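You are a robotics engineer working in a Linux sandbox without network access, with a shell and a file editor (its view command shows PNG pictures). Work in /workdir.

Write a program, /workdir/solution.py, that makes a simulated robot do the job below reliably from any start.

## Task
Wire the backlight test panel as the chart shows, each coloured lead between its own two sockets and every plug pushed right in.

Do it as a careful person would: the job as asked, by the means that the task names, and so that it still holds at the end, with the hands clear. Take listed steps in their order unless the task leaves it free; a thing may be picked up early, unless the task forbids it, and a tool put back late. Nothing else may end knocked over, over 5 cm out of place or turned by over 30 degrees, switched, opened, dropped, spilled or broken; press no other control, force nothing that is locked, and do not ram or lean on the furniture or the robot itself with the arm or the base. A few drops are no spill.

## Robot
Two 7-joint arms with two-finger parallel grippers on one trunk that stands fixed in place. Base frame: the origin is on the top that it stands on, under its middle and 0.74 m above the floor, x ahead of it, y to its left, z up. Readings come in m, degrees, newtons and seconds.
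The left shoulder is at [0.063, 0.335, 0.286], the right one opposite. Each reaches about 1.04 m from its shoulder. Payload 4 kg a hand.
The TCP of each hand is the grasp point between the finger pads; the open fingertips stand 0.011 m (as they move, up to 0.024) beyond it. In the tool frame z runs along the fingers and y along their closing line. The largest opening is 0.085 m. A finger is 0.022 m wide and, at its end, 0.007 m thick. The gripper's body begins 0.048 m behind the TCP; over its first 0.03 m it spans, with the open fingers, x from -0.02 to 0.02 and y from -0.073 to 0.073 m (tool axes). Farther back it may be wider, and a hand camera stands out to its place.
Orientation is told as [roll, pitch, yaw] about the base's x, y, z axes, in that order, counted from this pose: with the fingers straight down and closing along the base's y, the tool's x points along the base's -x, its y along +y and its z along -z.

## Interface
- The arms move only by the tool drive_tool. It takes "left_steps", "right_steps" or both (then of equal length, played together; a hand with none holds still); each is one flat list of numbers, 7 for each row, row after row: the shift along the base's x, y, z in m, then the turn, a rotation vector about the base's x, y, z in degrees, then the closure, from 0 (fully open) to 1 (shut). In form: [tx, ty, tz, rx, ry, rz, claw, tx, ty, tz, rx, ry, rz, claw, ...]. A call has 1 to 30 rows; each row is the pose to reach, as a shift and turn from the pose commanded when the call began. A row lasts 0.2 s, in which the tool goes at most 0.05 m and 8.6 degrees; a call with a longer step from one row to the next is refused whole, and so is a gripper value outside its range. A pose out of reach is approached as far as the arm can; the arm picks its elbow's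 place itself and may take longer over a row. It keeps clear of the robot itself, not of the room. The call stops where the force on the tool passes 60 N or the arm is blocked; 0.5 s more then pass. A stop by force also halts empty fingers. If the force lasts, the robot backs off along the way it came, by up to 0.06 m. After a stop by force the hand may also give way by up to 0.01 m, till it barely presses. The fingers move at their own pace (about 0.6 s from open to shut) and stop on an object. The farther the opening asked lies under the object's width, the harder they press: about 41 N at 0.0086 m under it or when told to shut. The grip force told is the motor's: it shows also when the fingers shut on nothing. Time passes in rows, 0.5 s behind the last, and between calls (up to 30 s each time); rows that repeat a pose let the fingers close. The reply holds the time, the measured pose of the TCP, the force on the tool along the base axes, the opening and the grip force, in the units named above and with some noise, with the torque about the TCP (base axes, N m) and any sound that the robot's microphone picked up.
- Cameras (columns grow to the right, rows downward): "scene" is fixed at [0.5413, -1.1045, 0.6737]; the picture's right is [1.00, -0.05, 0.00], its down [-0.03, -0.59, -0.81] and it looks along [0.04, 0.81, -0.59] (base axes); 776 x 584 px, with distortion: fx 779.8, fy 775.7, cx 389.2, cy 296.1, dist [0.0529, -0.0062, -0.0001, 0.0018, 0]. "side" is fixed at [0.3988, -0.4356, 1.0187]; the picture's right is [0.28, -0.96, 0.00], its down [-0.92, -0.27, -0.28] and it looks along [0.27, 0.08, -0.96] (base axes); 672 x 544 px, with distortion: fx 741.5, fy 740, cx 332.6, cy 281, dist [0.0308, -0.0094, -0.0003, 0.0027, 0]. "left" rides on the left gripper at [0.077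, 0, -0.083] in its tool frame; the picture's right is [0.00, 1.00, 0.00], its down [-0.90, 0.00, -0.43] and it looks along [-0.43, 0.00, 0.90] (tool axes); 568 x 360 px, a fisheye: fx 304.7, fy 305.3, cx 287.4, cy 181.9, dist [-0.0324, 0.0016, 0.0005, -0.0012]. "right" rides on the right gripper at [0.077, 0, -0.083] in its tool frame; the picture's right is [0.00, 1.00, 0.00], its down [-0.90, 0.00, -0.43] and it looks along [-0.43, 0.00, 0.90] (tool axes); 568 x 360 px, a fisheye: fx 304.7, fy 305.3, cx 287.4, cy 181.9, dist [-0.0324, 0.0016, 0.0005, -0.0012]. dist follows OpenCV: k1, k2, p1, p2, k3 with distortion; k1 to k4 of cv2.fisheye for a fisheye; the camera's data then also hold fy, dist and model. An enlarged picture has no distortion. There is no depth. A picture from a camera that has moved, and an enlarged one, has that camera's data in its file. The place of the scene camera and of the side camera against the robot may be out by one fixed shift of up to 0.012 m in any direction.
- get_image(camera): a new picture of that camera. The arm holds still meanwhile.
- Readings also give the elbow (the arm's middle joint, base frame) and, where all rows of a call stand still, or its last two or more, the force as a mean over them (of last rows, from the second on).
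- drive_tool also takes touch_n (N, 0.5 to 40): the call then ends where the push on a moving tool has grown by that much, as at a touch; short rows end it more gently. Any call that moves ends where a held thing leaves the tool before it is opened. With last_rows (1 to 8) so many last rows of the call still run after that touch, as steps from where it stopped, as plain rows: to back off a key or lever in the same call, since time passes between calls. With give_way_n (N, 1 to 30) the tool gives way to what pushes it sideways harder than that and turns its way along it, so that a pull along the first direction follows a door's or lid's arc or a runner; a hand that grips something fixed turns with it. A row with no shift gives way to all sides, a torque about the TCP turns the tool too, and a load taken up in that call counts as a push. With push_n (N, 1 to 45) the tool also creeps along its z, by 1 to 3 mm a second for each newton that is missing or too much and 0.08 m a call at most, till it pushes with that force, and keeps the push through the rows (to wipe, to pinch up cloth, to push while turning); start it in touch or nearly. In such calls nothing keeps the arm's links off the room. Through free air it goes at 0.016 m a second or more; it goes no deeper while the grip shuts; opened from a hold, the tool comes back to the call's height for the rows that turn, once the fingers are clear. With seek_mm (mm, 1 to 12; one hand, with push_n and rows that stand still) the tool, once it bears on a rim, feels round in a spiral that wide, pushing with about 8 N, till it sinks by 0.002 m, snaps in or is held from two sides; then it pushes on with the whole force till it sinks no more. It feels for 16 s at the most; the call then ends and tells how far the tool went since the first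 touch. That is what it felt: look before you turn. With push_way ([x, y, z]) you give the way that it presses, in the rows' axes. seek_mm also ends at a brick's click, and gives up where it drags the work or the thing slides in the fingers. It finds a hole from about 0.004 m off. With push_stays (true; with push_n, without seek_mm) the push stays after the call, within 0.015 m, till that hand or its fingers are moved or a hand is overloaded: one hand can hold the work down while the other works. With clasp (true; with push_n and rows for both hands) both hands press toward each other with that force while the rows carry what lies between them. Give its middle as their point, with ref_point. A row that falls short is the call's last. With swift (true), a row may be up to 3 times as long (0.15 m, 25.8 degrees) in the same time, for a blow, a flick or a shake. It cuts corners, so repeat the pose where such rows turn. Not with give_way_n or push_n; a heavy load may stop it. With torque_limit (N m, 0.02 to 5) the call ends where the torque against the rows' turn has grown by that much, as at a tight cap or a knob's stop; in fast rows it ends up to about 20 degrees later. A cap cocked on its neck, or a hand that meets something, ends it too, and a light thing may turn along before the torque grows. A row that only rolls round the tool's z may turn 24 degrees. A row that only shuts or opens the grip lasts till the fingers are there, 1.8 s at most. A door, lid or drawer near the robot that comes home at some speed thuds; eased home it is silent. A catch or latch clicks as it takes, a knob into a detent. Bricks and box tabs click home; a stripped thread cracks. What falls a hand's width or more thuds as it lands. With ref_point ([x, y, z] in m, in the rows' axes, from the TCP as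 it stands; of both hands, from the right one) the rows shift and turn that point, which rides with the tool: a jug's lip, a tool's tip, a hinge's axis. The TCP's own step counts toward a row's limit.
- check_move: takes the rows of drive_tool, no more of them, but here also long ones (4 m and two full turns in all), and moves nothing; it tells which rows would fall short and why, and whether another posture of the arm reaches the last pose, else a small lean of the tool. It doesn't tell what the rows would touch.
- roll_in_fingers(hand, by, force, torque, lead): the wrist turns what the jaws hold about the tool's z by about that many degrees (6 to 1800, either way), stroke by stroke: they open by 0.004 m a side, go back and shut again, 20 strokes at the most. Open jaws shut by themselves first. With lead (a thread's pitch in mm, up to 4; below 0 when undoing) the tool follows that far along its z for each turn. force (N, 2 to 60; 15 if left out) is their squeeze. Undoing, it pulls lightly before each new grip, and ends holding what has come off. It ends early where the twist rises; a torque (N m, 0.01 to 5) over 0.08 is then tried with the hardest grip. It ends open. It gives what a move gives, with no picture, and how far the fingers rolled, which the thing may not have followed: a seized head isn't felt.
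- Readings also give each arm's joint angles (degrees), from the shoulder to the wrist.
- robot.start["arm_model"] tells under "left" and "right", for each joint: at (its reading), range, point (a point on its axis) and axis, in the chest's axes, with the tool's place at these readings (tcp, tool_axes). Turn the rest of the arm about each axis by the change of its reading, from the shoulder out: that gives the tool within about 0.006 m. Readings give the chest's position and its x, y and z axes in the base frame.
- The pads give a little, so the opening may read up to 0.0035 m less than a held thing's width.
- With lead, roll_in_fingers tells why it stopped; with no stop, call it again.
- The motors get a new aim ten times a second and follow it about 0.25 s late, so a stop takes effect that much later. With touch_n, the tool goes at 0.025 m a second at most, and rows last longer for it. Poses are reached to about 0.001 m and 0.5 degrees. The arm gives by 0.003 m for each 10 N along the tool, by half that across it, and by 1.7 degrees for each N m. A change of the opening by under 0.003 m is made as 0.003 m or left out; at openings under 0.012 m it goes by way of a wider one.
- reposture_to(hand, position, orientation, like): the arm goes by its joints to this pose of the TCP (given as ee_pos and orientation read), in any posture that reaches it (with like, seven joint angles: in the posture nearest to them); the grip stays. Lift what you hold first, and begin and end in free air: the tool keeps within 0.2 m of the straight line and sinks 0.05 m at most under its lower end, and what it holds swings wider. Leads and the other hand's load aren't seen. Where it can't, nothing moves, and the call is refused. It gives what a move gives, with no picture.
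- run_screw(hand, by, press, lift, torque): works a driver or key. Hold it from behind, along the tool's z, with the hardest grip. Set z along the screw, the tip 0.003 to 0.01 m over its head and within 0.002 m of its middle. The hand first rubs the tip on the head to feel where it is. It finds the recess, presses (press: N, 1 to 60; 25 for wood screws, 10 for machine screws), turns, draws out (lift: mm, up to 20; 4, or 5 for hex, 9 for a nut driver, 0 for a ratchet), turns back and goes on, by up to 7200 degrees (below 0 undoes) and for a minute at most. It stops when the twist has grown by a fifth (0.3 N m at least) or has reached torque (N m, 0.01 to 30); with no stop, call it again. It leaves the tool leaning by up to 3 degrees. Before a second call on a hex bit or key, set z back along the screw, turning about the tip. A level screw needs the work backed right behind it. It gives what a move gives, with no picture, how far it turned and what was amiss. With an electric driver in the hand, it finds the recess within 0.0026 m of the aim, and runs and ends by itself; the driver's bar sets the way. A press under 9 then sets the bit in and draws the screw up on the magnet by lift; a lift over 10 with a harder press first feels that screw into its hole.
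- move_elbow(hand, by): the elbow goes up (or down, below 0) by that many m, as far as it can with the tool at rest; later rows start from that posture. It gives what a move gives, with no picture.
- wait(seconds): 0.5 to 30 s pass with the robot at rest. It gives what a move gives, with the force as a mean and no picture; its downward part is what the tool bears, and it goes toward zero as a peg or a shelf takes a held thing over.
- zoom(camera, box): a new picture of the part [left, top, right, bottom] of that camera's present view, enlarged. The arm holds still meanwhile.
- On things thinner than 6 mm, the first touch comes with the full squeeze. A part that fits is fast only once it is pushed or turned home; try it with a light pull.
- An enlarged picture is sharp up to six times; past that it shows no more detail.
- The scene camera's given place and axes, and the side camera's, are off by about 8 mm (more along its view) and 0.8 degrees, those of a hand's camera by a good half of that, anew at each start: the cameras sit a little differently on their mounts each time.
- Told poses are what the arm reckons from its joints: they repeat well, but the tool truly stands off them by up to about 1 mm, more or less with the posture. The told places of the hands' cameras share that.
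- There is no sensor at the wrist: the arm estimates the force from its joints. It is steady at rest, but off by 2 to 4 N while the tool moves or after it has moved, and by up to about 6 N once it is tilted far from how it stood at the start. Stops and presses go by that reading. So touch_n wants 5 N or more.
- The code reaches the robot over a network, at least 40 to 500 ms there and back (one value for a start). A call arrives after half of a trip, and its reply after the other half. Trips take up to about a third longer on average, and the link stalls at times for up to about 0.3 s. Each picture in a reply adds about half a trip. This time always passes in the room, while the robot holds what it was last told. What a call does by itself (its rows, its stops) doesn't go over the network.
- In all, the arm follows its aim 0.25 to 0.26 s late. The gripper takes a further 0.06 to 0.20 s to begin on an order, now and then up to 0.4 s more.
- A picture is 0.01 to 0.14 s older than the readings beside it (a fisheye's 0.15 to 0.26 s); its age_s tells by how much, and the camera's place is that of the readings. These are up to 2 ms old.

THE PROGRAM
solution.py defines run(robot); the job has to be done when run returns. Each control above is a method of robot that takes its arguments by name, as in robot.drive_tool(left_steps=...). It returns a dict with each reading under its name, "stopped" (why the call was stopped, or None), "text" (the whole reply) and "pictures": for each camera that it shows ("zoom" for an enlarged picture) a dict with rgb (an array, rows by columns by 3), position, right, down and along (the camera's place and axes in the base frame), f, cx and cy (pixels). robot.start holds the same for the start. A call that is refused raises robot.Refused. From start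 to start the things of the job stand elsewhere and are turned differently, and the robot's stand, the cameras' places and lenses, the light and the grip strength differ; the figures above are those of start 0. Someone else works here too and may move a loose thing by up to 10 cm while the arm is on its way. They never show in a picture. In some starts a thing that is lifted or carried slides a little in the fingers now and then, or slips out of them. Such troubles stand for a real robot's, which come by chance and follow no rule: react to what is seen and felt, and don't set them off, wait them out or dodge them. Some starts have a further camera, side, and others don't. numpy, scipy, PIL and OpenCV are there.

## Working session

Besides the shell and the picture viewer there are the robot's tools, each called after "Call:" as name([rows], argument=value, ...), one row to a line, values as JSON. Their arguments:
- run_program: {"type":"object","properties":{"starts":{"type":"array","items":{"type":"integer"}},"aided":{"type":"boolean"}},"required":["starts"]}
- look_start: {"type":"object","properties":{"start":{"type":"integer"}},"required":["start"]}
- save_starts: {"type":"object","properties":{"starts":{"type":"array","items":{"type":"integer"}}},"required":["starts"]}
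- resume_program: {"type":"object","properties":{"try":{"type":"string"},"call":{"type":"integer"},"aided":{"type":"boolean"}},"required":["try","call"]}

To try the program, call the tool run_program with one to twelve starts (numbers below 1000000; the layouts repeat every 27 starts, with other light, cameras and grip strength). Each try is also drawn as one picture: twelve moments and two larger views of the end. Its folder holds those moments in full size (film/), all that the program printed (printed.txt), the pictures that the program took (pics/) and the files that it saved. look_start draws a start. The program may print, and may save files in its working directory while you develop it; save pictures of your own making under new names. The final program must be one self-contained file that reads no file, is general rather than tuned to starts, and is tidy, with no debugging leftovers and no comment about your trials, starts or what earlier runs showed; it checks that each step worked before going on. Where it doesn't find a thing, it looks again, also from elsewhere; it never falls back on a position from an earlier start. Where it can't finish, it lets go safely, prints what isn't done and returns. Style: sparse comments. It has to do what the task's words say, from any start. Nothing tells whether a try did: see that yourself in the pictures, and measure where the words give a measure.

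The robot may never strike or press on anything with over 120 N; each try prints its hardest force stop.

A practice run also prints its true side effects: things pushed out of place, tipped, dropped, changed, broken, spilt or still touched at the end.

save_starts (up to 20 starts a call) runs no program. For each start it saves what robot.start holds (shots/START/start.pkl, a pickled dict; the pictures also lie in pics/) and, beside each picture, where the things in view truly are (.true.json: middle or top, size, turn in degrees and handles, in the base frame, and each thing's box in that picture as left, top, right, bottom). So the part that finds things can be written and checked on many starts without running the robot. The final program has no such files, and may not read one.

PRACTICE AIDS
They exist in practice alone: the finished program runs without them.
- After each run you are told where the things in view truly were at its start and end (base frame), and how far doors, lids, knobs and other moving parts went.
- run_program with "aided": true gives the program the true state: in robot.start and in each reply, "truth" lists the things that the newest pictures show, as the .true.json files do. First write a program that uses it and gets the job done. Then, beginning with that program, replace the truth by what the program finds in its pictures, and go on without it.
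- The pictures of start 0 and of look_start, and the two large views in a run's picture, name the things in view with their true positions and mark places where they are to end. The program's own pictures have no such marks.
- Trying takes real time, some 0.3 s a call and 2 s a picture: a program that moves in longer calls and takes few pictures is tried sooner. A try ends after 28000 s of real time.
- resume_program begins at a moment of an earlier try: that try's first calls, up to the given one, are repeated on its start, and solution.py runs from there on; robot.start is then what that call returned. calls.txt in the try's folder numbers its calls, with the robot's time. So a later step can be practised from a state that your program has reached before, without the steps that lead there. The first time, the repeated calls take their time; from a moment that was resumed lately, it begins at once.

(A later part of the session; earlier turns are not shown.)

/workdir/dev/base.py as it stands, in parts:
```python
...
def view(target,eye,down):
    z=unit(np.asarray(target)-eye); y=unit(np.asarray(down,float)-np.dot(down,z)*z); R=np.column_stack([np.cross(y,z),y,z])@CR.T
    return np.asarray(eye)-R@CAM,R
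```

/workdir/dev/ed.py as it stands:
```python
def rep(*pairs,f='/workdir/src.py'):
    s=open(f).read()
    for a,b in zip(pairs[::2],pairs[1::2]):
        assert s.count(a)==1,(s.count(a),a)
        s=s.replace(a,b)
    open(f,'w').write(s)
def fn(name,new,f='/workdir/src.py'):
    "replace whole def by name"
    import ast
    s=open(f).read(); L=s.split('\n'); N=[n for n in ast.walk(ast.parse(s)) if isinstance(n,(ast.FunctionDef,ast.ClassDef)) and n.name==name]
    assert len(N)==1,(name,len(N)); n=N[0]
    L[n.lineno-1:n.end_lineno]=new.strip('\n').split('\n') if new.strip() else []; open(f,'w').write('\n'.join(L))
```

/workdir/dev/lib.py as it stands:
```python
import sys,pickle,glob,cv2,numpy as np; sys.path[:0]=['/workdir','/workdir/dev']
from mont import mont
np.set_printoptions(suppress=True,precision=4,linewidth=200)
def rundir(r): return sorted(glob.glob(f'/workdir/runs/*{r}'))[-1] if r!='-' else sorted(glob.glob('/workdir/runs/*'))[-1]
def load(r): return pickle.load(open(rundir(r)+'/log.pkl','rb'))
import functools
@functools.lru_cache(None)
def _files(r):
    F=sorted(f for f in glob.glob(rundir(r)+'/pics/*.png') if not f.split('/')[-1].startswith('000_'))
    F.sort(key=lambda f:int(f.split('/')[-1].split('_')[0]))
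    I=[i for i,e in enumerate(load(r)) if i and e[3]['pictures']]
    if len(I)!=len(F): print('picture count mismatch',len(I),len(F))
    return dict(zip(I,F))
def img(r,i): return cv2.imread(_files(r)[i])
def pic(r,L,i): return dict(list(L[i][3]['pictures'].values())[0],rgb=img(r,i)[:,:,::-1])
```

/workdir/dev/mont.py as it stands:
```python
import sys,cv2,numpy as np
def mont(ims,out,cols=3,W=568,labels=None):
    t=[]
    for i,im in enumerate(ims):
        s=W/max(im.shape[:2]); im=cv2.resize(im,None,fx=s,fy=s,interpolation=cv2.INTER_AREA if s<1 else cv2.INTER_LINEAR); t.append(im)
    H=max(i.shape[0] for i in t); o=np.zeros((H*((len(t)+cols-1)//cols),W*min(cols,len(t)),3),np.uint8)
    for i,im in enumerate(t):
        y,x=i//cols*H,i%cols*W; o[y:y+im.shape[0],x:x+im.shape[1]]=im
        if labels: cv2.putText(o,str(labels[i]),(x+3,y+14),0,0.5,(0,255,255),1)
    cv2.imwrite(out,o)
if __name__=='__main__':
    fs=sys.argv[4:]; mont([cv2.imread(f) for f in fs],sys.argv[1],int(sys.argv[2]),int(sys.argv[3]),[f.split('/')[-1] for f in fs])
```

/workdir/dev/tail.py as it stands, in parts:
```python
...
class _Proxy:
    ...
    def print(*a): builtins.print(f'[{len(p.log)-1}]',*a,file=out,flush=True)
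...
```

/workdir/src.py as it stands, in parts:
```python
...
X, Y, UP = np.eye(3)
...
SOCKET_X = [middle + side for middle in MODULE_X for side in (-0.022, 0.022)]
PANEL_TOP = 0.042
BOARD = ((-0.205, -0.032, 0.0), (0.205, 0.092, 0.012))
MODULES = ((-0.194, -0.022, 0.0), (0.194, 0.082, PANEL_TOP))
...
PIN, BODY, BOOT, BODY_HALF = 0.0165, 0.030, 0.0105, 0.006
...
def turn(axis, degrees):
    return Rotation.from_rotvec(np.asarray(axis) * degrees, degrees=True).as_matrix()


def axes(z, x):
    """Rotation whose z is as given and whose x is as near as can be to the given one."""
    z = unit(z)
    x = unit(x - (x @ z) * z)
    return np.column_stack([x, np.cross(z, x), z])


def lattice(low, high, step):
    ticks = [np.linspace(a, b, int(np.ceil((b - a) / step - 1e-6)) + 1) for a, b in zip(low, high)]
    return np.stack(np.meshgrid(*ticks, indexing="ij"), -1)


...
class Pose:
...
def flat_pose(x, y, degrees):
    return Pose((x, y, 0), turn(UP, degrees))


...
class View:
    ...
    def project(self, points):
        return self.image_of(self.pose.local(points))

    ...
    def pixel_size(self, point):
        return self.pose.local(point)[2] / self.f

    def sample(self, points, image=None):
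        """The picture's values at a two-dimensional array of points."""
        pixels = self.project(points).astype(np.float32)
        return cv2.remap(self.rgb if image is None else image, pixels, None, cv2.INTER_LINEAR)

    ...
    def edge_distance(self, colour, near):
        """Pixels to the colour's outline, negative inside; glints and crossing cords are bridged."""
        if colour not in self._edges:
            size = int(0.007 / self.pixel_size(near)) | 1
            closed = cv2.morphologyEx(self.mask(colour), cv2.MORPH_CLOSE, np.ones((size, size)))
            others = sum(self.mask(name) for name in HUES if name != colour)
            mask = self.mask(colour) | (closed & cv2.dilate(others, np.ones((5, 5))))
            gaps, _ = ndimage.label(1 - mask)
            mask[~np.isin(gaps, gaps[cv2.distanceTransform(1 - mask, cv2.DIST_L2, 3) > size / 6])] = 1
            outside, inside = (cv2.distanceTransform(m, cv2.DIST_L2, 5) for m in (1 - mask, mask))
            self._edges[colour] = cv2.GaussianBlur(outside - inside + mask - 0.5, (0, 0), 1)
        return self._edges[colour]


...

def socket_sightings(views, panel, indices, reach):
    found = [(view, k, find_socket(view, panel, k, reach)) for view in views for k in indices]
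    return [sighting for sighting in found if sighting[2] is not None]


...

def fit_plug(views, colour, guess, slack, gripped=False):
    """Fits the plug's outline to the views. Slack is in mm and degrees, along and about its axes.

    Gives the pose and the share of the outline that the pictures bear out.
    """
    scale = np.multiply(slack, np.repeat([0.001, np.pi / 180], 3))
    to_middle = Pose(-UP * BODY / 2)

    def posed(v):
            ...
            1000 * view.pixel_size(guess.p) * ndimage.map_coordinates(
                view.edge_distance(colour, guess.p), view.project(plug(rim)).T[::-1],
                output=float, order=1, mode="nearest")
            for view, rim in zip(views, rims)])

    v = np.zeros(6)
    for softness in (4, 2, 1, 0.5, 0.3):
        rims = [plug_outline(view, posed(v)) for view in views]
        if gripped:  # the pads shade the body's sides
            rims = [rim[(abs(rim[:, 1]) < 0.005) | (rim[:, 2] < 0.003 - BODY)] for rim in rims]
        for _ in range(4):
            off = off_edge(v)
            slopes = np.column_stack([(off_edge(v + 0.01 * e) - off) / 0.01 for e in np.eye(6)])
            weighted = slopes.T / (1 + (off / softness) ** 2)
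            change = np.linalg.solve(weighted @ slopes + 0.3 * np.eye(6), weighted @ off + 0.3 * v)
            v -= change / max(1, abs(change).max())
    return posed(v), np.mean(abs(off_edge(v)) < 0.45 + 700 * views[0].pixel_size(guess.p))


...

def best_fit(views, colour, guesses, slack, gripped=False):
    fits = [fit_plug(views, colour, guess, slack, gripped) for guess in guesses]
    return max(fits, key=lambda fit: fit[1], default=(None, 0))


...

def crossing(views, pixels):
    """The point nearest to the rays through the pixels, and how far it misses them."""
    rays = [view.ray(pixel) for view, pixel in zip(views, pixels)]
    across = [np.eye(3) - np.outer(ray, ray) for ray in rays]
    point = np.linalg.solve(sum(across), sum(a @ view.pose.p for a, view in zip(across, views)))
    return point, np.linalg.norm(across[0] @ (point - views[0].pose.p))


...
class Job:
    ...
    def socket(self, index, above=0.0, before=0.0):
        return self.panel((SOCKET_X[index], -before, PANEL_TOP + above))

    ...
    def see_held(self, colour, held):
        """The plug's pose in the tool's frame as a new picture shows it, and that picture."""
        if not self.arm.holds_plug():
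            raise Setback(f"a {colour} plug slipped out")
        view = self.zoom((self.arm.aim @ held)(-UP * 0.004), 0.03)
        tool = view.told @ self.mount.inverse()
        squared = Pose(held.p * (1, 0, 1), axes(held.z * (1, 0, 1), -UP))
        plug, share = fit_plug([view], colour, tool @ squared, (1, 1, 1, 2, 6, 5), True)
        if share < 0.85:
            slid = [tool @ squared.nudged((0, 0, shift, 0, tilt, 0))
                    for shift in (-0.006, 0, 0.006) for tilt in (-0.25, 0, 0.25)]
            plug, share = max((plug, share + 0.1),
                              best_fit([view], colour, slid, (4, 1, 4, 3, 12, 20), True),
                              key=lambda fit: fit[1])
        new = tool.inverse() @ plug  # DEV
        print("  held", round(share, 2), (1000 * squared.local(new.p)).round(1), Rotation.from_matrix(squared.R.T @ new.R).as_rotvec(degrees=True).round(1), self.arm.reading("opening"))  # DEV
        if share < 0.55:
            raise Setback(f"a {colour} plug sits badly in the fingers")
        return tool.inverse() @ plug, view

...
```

View /workdir/out/a.jpg

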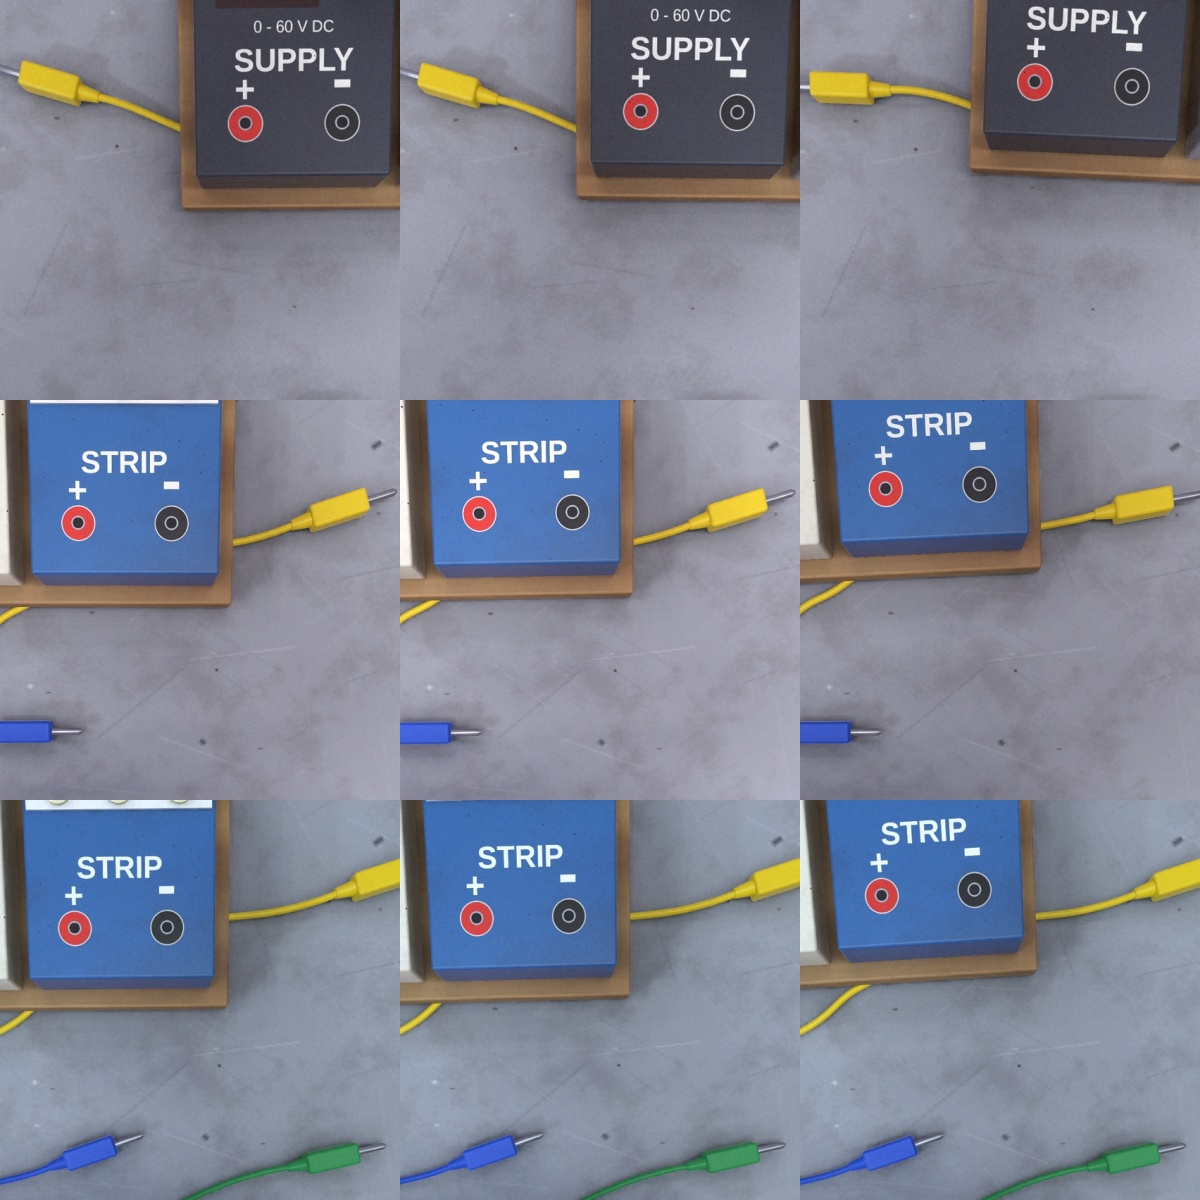

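```bash
cd /workdir/dev
grep -h "held" ../runs/011*/out.txt | awk '{gsub(/[\[\]]/," "); if ($3<0.85 || $4*$4+$6*$6>4 || $8*$8>16) print}' | head -30; grep -h "hole \[" ../runs/011*/out.txt | awk '{gsub(/[\[\]]/," "); printf "%s,%s ", $3,$4}'; echo; grep -h "  pre" ../runs/011*/out.txt | awk '{gsub(/[\[\]]/," "); printf "%.2f:%s,%s ", $3,$4,$5}'; echo
python3 - <<'E'
from ed import *
rep('''def socket_sightings(''','''def find_collar(view, panel, index):
    """The middle of a socket with a plug in it, by the bright rim that shows before the plug."""
    rays = np.array([turn(UP, angle) @ -Y for mid in (-90, 0, 90) for angle in range(mid - 24, mid + 25, 3)])
    spot = np.array([SOCKET_X[index], 0, PANEL_TOP])
    places = lattice(spot - (0.003, 0.003, 0), spot + (0.003, 0.003, 0), 0.00015).reshape(-1, 1, 3)
    rim, inner = (view.sample(panel(places + r * rays))[..., 1] for r in (0.0078, 0.007))
    scores = np.clip(np.log((rim + 10) / (inner + 10)), -0.3, 0.9).mean(1)
    return panel(places[scores > scores.max() - 0.04, 0].mean(0)) if scores.max() > 0.25 else None


def socket_sightings(''',
"def fit_plug(views, colour, guess, slack, gripped=False):","def fit_plug(views, colour, guess, slack, trusted=None):",
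'''        if gripped:  # the pads shade the body's sides
            rims = [rim[(abs(rim[:, 1]) < 0.005) | (rim[:, 2] < 0.003 - BODY)] for rim in rims]
''','''        if trusted:
            rims = [rim[trusted(rim)] for rim in rims]
''',
'''def best_fit(views, colour, guesses, slack, gripped=False):
    fits = [fit_plug(views, colour, guess, slack, gripped) for guess in guesses]''','''def clear_of_pads(rim):
    return (abs(rim[:, 1]) < 0.005) | (rim[:, 2] < 0.003 - BODY)


def clear_of_collar(rim):
    return rim[:, 2] < -0.008


def best_fit(views, colour, guesses, slack, trusted=None):
    fits = [fit_plug(views, colour, guess, slack, trusted) for guess in guesses]''',
"(1, 1, 1, 2, 6, 5), True)","(1, 1, 1, 2, 6, 5), clear_of_pads)",
"(4, 1, 4, 3, 12, 20), True)","(4, 1, 4, 3, 12, 20), clear_of_pads)",
'''def crossing(views''','''def standing_plug(view, colour, socket, facing):
    """The pose of the plug that stands in a socket, or None."""
    guesses = [Pose(socket + above * UP, axes(-UP, turn(UP, twist) @ facing))
               for above in (0, 0.005, 0.011) for twist in (0, -30, 30)]
    plug, share = best_fit([view], colour, guesses, (0.1, 0.05, 5, 0.5, 0.2, 15),
                           clear_of_collar if colour == "red" else None)
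    return plug if share > 0.6 and plug.p[2] - socket[2] < PIN - 0.002 else None


def crossing(views''')
E
cat > t16.py <<'E'
from lib import *
from src import *
import re
WI=['red','blue','red','yellow','green','blue','yellow','green']
def cal(r):
    T=open(rundir(r)+'/out.txt').read().split('\n'); c=[l for l in T if 'calib' in l][-1]; n=[float(x) for x in re.findall(r'-?\d+\.?\d*',c)]
    w=[float(x) for x in re.findall(r'\d+\.\d*',[l for l in T if "'red'" in l][0])]
    return np.array(n[2:8])/1000,flat_pose(n[8],n[9],n[11]),np.array(w)
if __name__=='__main__':
  for r,rc in [(f'011_start{s}',)*2 for s in (0,3,4,5)]+[('013_start5','011_start5')]:
    E,P,W=cal(rc); L=load(r)
    for i,e in enumerate(L):
        if e[0]=='zoom' and ('inspect' in e[1] or r[:3]=='013' and i in(5,29,33,57,71)):
            v=View(pic(r,L,i),E,W); o=[]
            for k in range(8):
                s=P((SOCKET_X[k],0,PANEL_TOP)); u=v.project(s)
                if u.min()<20 or u.max()>548: continue
                c=find_collar(v,P,k); p=standing_plug(v,WI[k],s if c is None else c,P.y)
                o.append(f"{k}:{None if c is None else (1000*P.R.T@(c-s))[:2].round(1)} {None if p is None else round(1000*p.p[2]-42,1)}")
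            print(r,i,' | '.join(o))
E
python3 t16.py
```

```text
 79    held 0.91  -2.5  0.1 -1.     0.  -0.5  1.3  0.012
 195    held 0.98  2.  0.1 1.1   0.  4.2 0.   0.012
 136    held 1.0  -1.2 -0.2  4.1   0.  2.1 0.4  0.0121
 337    held 1.0  -1.5 -0.4  3.4   0.7 2.  0.9  0.0121
 395    held 0.8   2.  -0.1 -1.1    0.2 10.2 -2.7  0.0121
 397    held 0.91  -4.2  0.2 -1.      0.1 -12.2  -3.1  0.0121
 441    held 0.86  -0.6 -0.1  3.9    0.3  3.  -3.9  0.0124
 443    held 0.82  -2.4  0.1  3.     -0.5 -12.2   0.2  0.0124
 445    push 30  -4.3 -0.7  6.2   -2.2 -1.6  0.1    the held thing left the tool;
 51    held 0.95  -0.3  0.   3.7   -0.6  3.2  0.5  0.012
 82    held 0.98  2.5 0.1 0.4    0.1  7.8 -1.2  0.012
 198    held 1.0   1.9 -0.1 -0.5    0.4 10.3  1.9  0.012
 137    held 1.0   0.1  0.8 -0.8   -1.4  4.3 -4.6  0.0129
0.,-0.5 -0.5,-0.7 -0.3,-0.3 -0.8,-0.3 -0.5,-0.5 -0.2,-0.5 0.3,-0.5 1.,-1.5 0.5,-0.3 0.2,-0.5 1.,-1. 0.5,-0.5 0.5,-0. 0.,0. 0.5,0. 0.7,-1. 0.5,-0.2 0.2,-0. 1.2,-0.5 0.3,0.2 0.7,-0.3 1.,0. 0.5,1. 0.2,0.5 0.8,0.5 0.3,0.8 0.3,1. 0.2,1. 0.2,0.8 1.,1. 0.5,0. -0.,0.2 0.2,-0.5 -0.,-0.2 0.3,-0.8 0.3,-0.3 -0.,-1. 0.2,-1. 0.8,-0.5 1.,0. 0.5,0.2 0.5,0.5 0.8,-0.3 1.,-0.7 0.7,-0.3 
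1.00:0.6,-0.5 1.00:-0.5,0.6 1.00:-0.5,0.8 1.00:0.,0.1 1.00:0.6,-0.1 1.00:-0.1,0.8 1.00:0.5,-0.3 1.00:-0.5,0.7 1.00:-0.7,0.3 1.00:-0.2,-0.5 1.00:0.8,-0.2 1.00:-0.8,-0.3 1.00:0.3,-0.1 1.00:-0.8,0. 1.00:-0.3,0.4 0.68:0.1,-0. 0.51:1.1,1.4 1.00:0.3,-0.3 0.88:0.3,0.2 0.85:0.2,-0.2 1.00:0.1,-0.2 1.00:-0.3,-0.5 1.00:-0.,-0.1 1.00:-0.9,-0.4 1.00:-0.3,0.3 1.00:-0.2,0.2 1.00:-0.1,-0.3 1.00:0.1,-0.2 1.00:-0.5,-0.1 1.00:0.4,0.3 1.00:0.1,-0.1 1.00:0.1,-0.3 0.90:-0.1,0.4 1.00:0.1,0.2 1.00:0.2,0.2 1.00:0.1,0.3 0.96:-0.2,0.4 1.00:-0.2,0.5 1.00:0.5,-0.8 1.00:0.4,-0.8 0.99:-0.8,-0.1 1.00:0.3,-1.1 1.00:-0.6,-0. 1.00:0.3,-0.8 1.00:-0.7,-0.6 1.00:-0.3,-0.1 1.00:0.,-0.4 1.00:-0.,-0.1 1.00:0.2,-0.6 1.00:-0.5,0.1 1.00:0.1,-0.2 1.00:0.2,-0.1 1.00:-0.1,-1. 
011_start0 265 0:[-0.4  0.5] 1.2 | 1:[-0.3  0.5] 0.0 | 2:[-0.1  0.6] -0.0 | 3:[-0.1  0.7] -0.6 | 4:[0.  0.7] None
011_start0 268 0:[ 2.  -0.5] 1.0 | 1:[ 1.7 -0.5] -0.3 | 2:[ 1.5 -0.6] -0.2 | 3:[ 1.3 -0.7] -0.3
011_start0 271 4:[0.1 0. ] 0.3 | 5:[-0.   0.1] -0.5 | 6:[0.  0.2] 0.2 | 7:[-0.   0.2] -0.5
011_start0 274 3:[0.  0.6] None | 4:[-0.1  0.6] 1.1 | 5:[-0.2  0.7] 0.1 | 6:[-0.4  0.9] 0.3 | 7:[-0.5  1. ] -0.4
011_start3 253 0:[-0.3  0.2] 0.1 | 1:[-0.3  0.2] -0.5 | 2:[-0.4  0.4] -0.1 | 3:[-0.4  0.5] -0.2 | 4:[-0.5  0.5] None
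011_start3 256 0:[ 1.3 -1.5] -0.3 | 1:[ 1.  -1.4] -0.1 | 2:[ 0.6 -1.4] -0.5 | 3:[ 0.3 -1.4] -0.1
011_start3 259 4:[-0.2 -1.2] 0.1 | 5:[-0.6 -1.1] -0.4 | 6:[-0.6 -0.8] 0.1 | 7:[-0.8 -0.8] -0.7
011_start3 262 3:[ 1.5 -1.7] -0.7 | 4:[ 1.1 -1.6] 0.3 | 5:[ 0.8 -1.5] -0.2 | 6:[ 0.5 -1.2] 0.4 | 7:[ 0.2 -1.2] -0.4
011_start4 266 0:[0.1 1.4] -0.3 | 1:[0.2 1.5] -0.3 | 2:[0.3 1.8] -0.6 | 3:[0.3 2. ] -0.5 | 4:[0.4 2.1] None
011_start4 269 0:[1.1 0.3] -0.5 | 1:[0.9 0.3] -0.7 | 2:[0.9 0.4] -0.5 | 3:[0.7 0.4] -0.6
011_start4 272 4:[-0.3  0.5] 0.4 | 5:[-0.4  0.7] -1.0 | 6:[-0.2  1. ] -0.3 | 7:[-0.3  1. ] -1.2
011_start4 275 3:[ 0.7 -0.2] -1.0 | 4:[ 0.6 -0.2] 0.8 | 5:[ 0.4 -0.1] -0.7 | 6:[0.4 0.2] -0.0 | 7:[0.4 0.2] -1.0
011_start5 259 0:[-0.7  0.3] -0.4 | 1:[-0.6  0.3] -0.1 | 2:[-0.7  0.3] 0.6 | 3:[-0.9  0.4] 2.2 | 4:[-1.1  0.4] None
011_start5 262 0:[-0.6  0.4] -0.3 | 1:[-0.5  0.4] -0.7 | 2:[-0.4  0.4] 0.6 | 3:[-0.4  0.3] 1.4
011_start5 265 4:[-0.6 -0.5] -0.3 | 5:[-0.7 -0.4] -1.2 | 6:[-0.8 -0.2] -0.5 | 7:[-0.9 -0.2] -1.3
011_start5 268 3:[-0.7  0.1] 0.9 | 4:[-0.6  0.1] 0.1 | 5:[-0.6  0.2] -0.8 | 6:[-0.5  0.4] -0.1 | 7:[-0.5  0.5] -0.9
013_start5 5 2:None None | 3:[ 0.4 -0.4] 2.7/workdir/src.py:392: RuntimeWarning: invalid value encountered in subtract
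  slopes = np.column_stack([(off_edge(v + 0.01 * e) - off) / 0.01 for e in np.eye(6)])
Traceback (most recent call last):
  File "/workdir/dev/t16.py", line 18, in <module>
    c=find_collar(v,P,k); p=standing_plug(v,WI[k],s if c is None else c,P.y)
                            ~~~~~~~~~~~~~^^^^^^^^^^^^^^^^^^^^^^^^^^^^^^^^^^^
  File "/workdir/src.py", line 437, in standing_plug
    plug, share = best_fit([view], colour, guesses, (0.1, 0.05, 5, 0.5, 0.2, 15),
                  ~~~~~~~~^^^^^^^^^^^^^^^^^^^^^^^^^^^^^^^^^^^^^^^^^^^^^^^^^^^^^^^
  File "/workdir/src.py", line 412, in best_fit
    fits = [fit_plug(views, colour, guess, slack, trusted) for guess in guesses]
            ~~~~~~~~^^^^^^^^^^^^^^^^^^^^^^^^^^^^^^^^^^^^^^
  File "/workdir/src.py", line 387, in fit_plug
    rims = [plug_outline(view, posed(v)) for view in views]
            ~~~~~~~~~~~~^^^^^^^^^^^^^^^^
  File "/workdir/src.py", line 358, in plug_outline
    ticks = np.arange(0, run[-1], 0.001 / size)
ValueError: arange: cannot compute length
```

```bash
cd /workdir/dev && cp ../src.py src_v2.py && python3 - <<'E'
from ed import *
rep('''            self._edges[colour] = cv2.GaussianBlur(outside - inside + mask - 0.5, (0, 0), 1)''',
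'''            signed = np.clip(outside - inside + mask - 0.5, -500, 500)
            self._edges[colour] = cv2.GaussianBlur(signed, (0, 0), 1)''')
fn('find_collar','''
def find_collar(view, panel, index, reach):
    """The middle of a socket with a plug in it, by the bright rim that shows round the plug."""
    rays = np.array([turn(UP, side + angle) @ -Y for side in (-90, 0, 90) for angle in range(-24, 25, 4)])
    spot = np.array([SOCKET_X[index], 0, PANEL_TOP])
    margin = (reach, reach, 0)
    places = lattice(spot - margin, spot + margin, 0.0002).reshape(-1, 1, 3)
    band = max(0.0008, 2 * view.pixel_size(panel(spot)))
    rim, inner = (view.sample(panel(places + r * rays))[..., 1] for r in (COLLAR, COLLAR - band))
    scores = np.clip(np.log((rim + 10) / (inner + 10)), -0.5, 0.5).mean(1)
    if scores.max() < 0.25:
        return None
    best = places[scores.argmax(), 0]
    good = places[scores > scores.max() - 0.03, 0]
    return panel(good[np.linalg.norm(good - best, axis=1) < 0.0015].mean(0))
''')
rep("PANEL_TOP = 0.042\n","PANEL_TOP, COLLAR = 0.042, 0.0078\n")
E
cat > t17.py <<'E'
from t16 import *
for r in [f'011_start{s}' for s in (1,2,5)]:
    E,P,W=cal(r); L=load(r)
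    I=[i for i,e in enumerate(L) if e[0]=='zoom' and 'survey' in e[1]]
    for i in I[-2:]+I[12:14]:
        t=[t for t in L[i][3]['truth'] if 'panel' in t['name']][0]; P=flat_pose(*t['centre'][:2],t['yaw'])@flat_pose(0,-.03,0)
        v=View(pic(r,L,i),E,W); o=[]
        for k in range(8):
            s=P((SOCKET_X[k],0,PANEL_TOP)); u=v.project(s)
            c=find_collar(v,P,k,0.008); f=find_collar(v,P@flat_pose(0.01,0.02,0),k,0.008)
            if c is not None or f is not None or (u.min()>0 and u.max()<568): o.append(f"{k}:{None if c is None else (1000*P.R.T@(c-s))[:2].round(1)}{'' if f is None else 'F'}")
        print(r,i,round(1000*v.pixel_size(P.p),2),' | '.join(o))
E
python3 t17.py; sed -i 's/find_collar(v,P,k)/find_collar(v,P,k,0.003)/' t16.py; python3 t16.py | tail -9
```

```text
011_start1 469 0.77 3:[-0.1  0.6] | 4:[-1.8 -0. ]F | 5:[-1.1 -0.3]F | 6:[-1.6  0.5]F | 7:[-1.7  0.7]
011_start1 470 1.17 0:[-1.1  1.4] | 1:[-0.9  0.1] | 2:[-0.4 -4.1] | 3:[0.2 0.5] | 4:[-2.5 -0.3]F | 5:[-1.3 -1.1]F | 6:NoneF | 7:[-2.1  0.3]
011_start1 202 0.78 0:[ 0.6 -0.3] | 1:[ 0.8 -0.8] | 2:[ 0.7 -0.8]F | 3:[ 0.5 -0.7] | 4:[-0.1 -1.1]
011_start1 203 0.77 3:[ 0.8 -0.1] | 4:[-1.  -0.5]F | 5:[-0.5 -0.4] | 6:[-0.3  0.3] | 7:[-0.6  0.2]
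011_start2 354 0.79 3:[ 0.6 -0.1] | 4:[-0.7 -0.2] | 5:[-0.5 -0.1]F | 6:[-0.3  0.7] | 7:[-0.4  0.7]
011_start2 355 1.18 0:[-0.7  0.3]F | 1:[ 0.2 -0.5] | 2:[-5.3  7.6]F | 3:[ 1.1 -0.7] | 4:[-1.4 -0.6] | 5:[-0.9 -1.1]F | 6:None | 7:[-1.   0.4]
011_start2 208 0.79 0:[-0.8 -0.2] | 1:[-0.2 -0.2] | 2:[-0.2 -0.1] | 3:[0.4 0.1] | 4:[-1.3  0.3]
011_start2 209 0.79 3:[0.4 0.2] | 4:[-0.3  0.4]F | 5:[-0.2 -0.1]F | 6:[-0.5  1.1]F | 7:[-0.5  1.3]
011_start5 272 0.79 3:None | 4:[-1.8  0.1]F | 5:[-1.4  0.4]F | 6:None | 7:[-1.4  1.3]
011_start5 273 1.18 0:[-1.9  0.4] | 1:None | 2:[-0.4 -0.6] | 3:None | 4:NoneF | 5:[-1.9 -0.2]F | 6:None | 7:None
011_start5 205 0.79 0:[-1.7  0.2] | 1:[-1.1 -0.2] | 2:[-0.9 -0.1] | 3:None | 4:[-0.7  0.5]
011_start5 206 0.79 3:None | 4:[-1.1  0.5]F | 5:[-1.5  0.4]F | 6:None | 7:[-1.3  1.5]
011_start5 259 0:[-0.7  0.2] -0.4 | 1:[-0.7  0.2] 0.1 | 2:[-0.6  0.3] 0.5 | 3:[-0.9  0.4] 2.2 | 4:[-1.2  0.3] None
011_start5 262 0:[-0.6  0.4] -0.3 | 1:[-0.4  0.4] -0.7 | 2:[-0.4  0.3] 0.5 | 3:[-0.4  0.3] 1.4
011_start5 265 4:[-0.5 -0.6] -0.0 | 5:[-0.8 -0.5] -1.0 | 6:[-0.8 -0.3] -0.5 | 7:[-0.9 -0.2] -1.3
011_start5 268 3:[-0.7  0.1] 1.1 | 4:[-0.5 -0.1] 0.3 | 5:[-0.7 -0.1] -0.6 | 6:[-0.4  0.4] 0.0 | 7:[-0.4  0.3] -0.7
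013_start5 5 2:None None | 3:[ 0.3 -0.3] 2.6
013_start5 29 2:[-1.2  1.6] -1.6 | 3:[ 0.1 -0.6] -0.6 | 4:[ 0.  -0.6] None
013_start5 33 2:[ 0.7 -0.7] 1.0
013_start5 57 1:[ 0.2 -0.2] -0.7 | 2:[ 0.1 -0.2] 1.5 | 3:None -0.5
013_start5 71 0:[0.  0.6] 1.1
```

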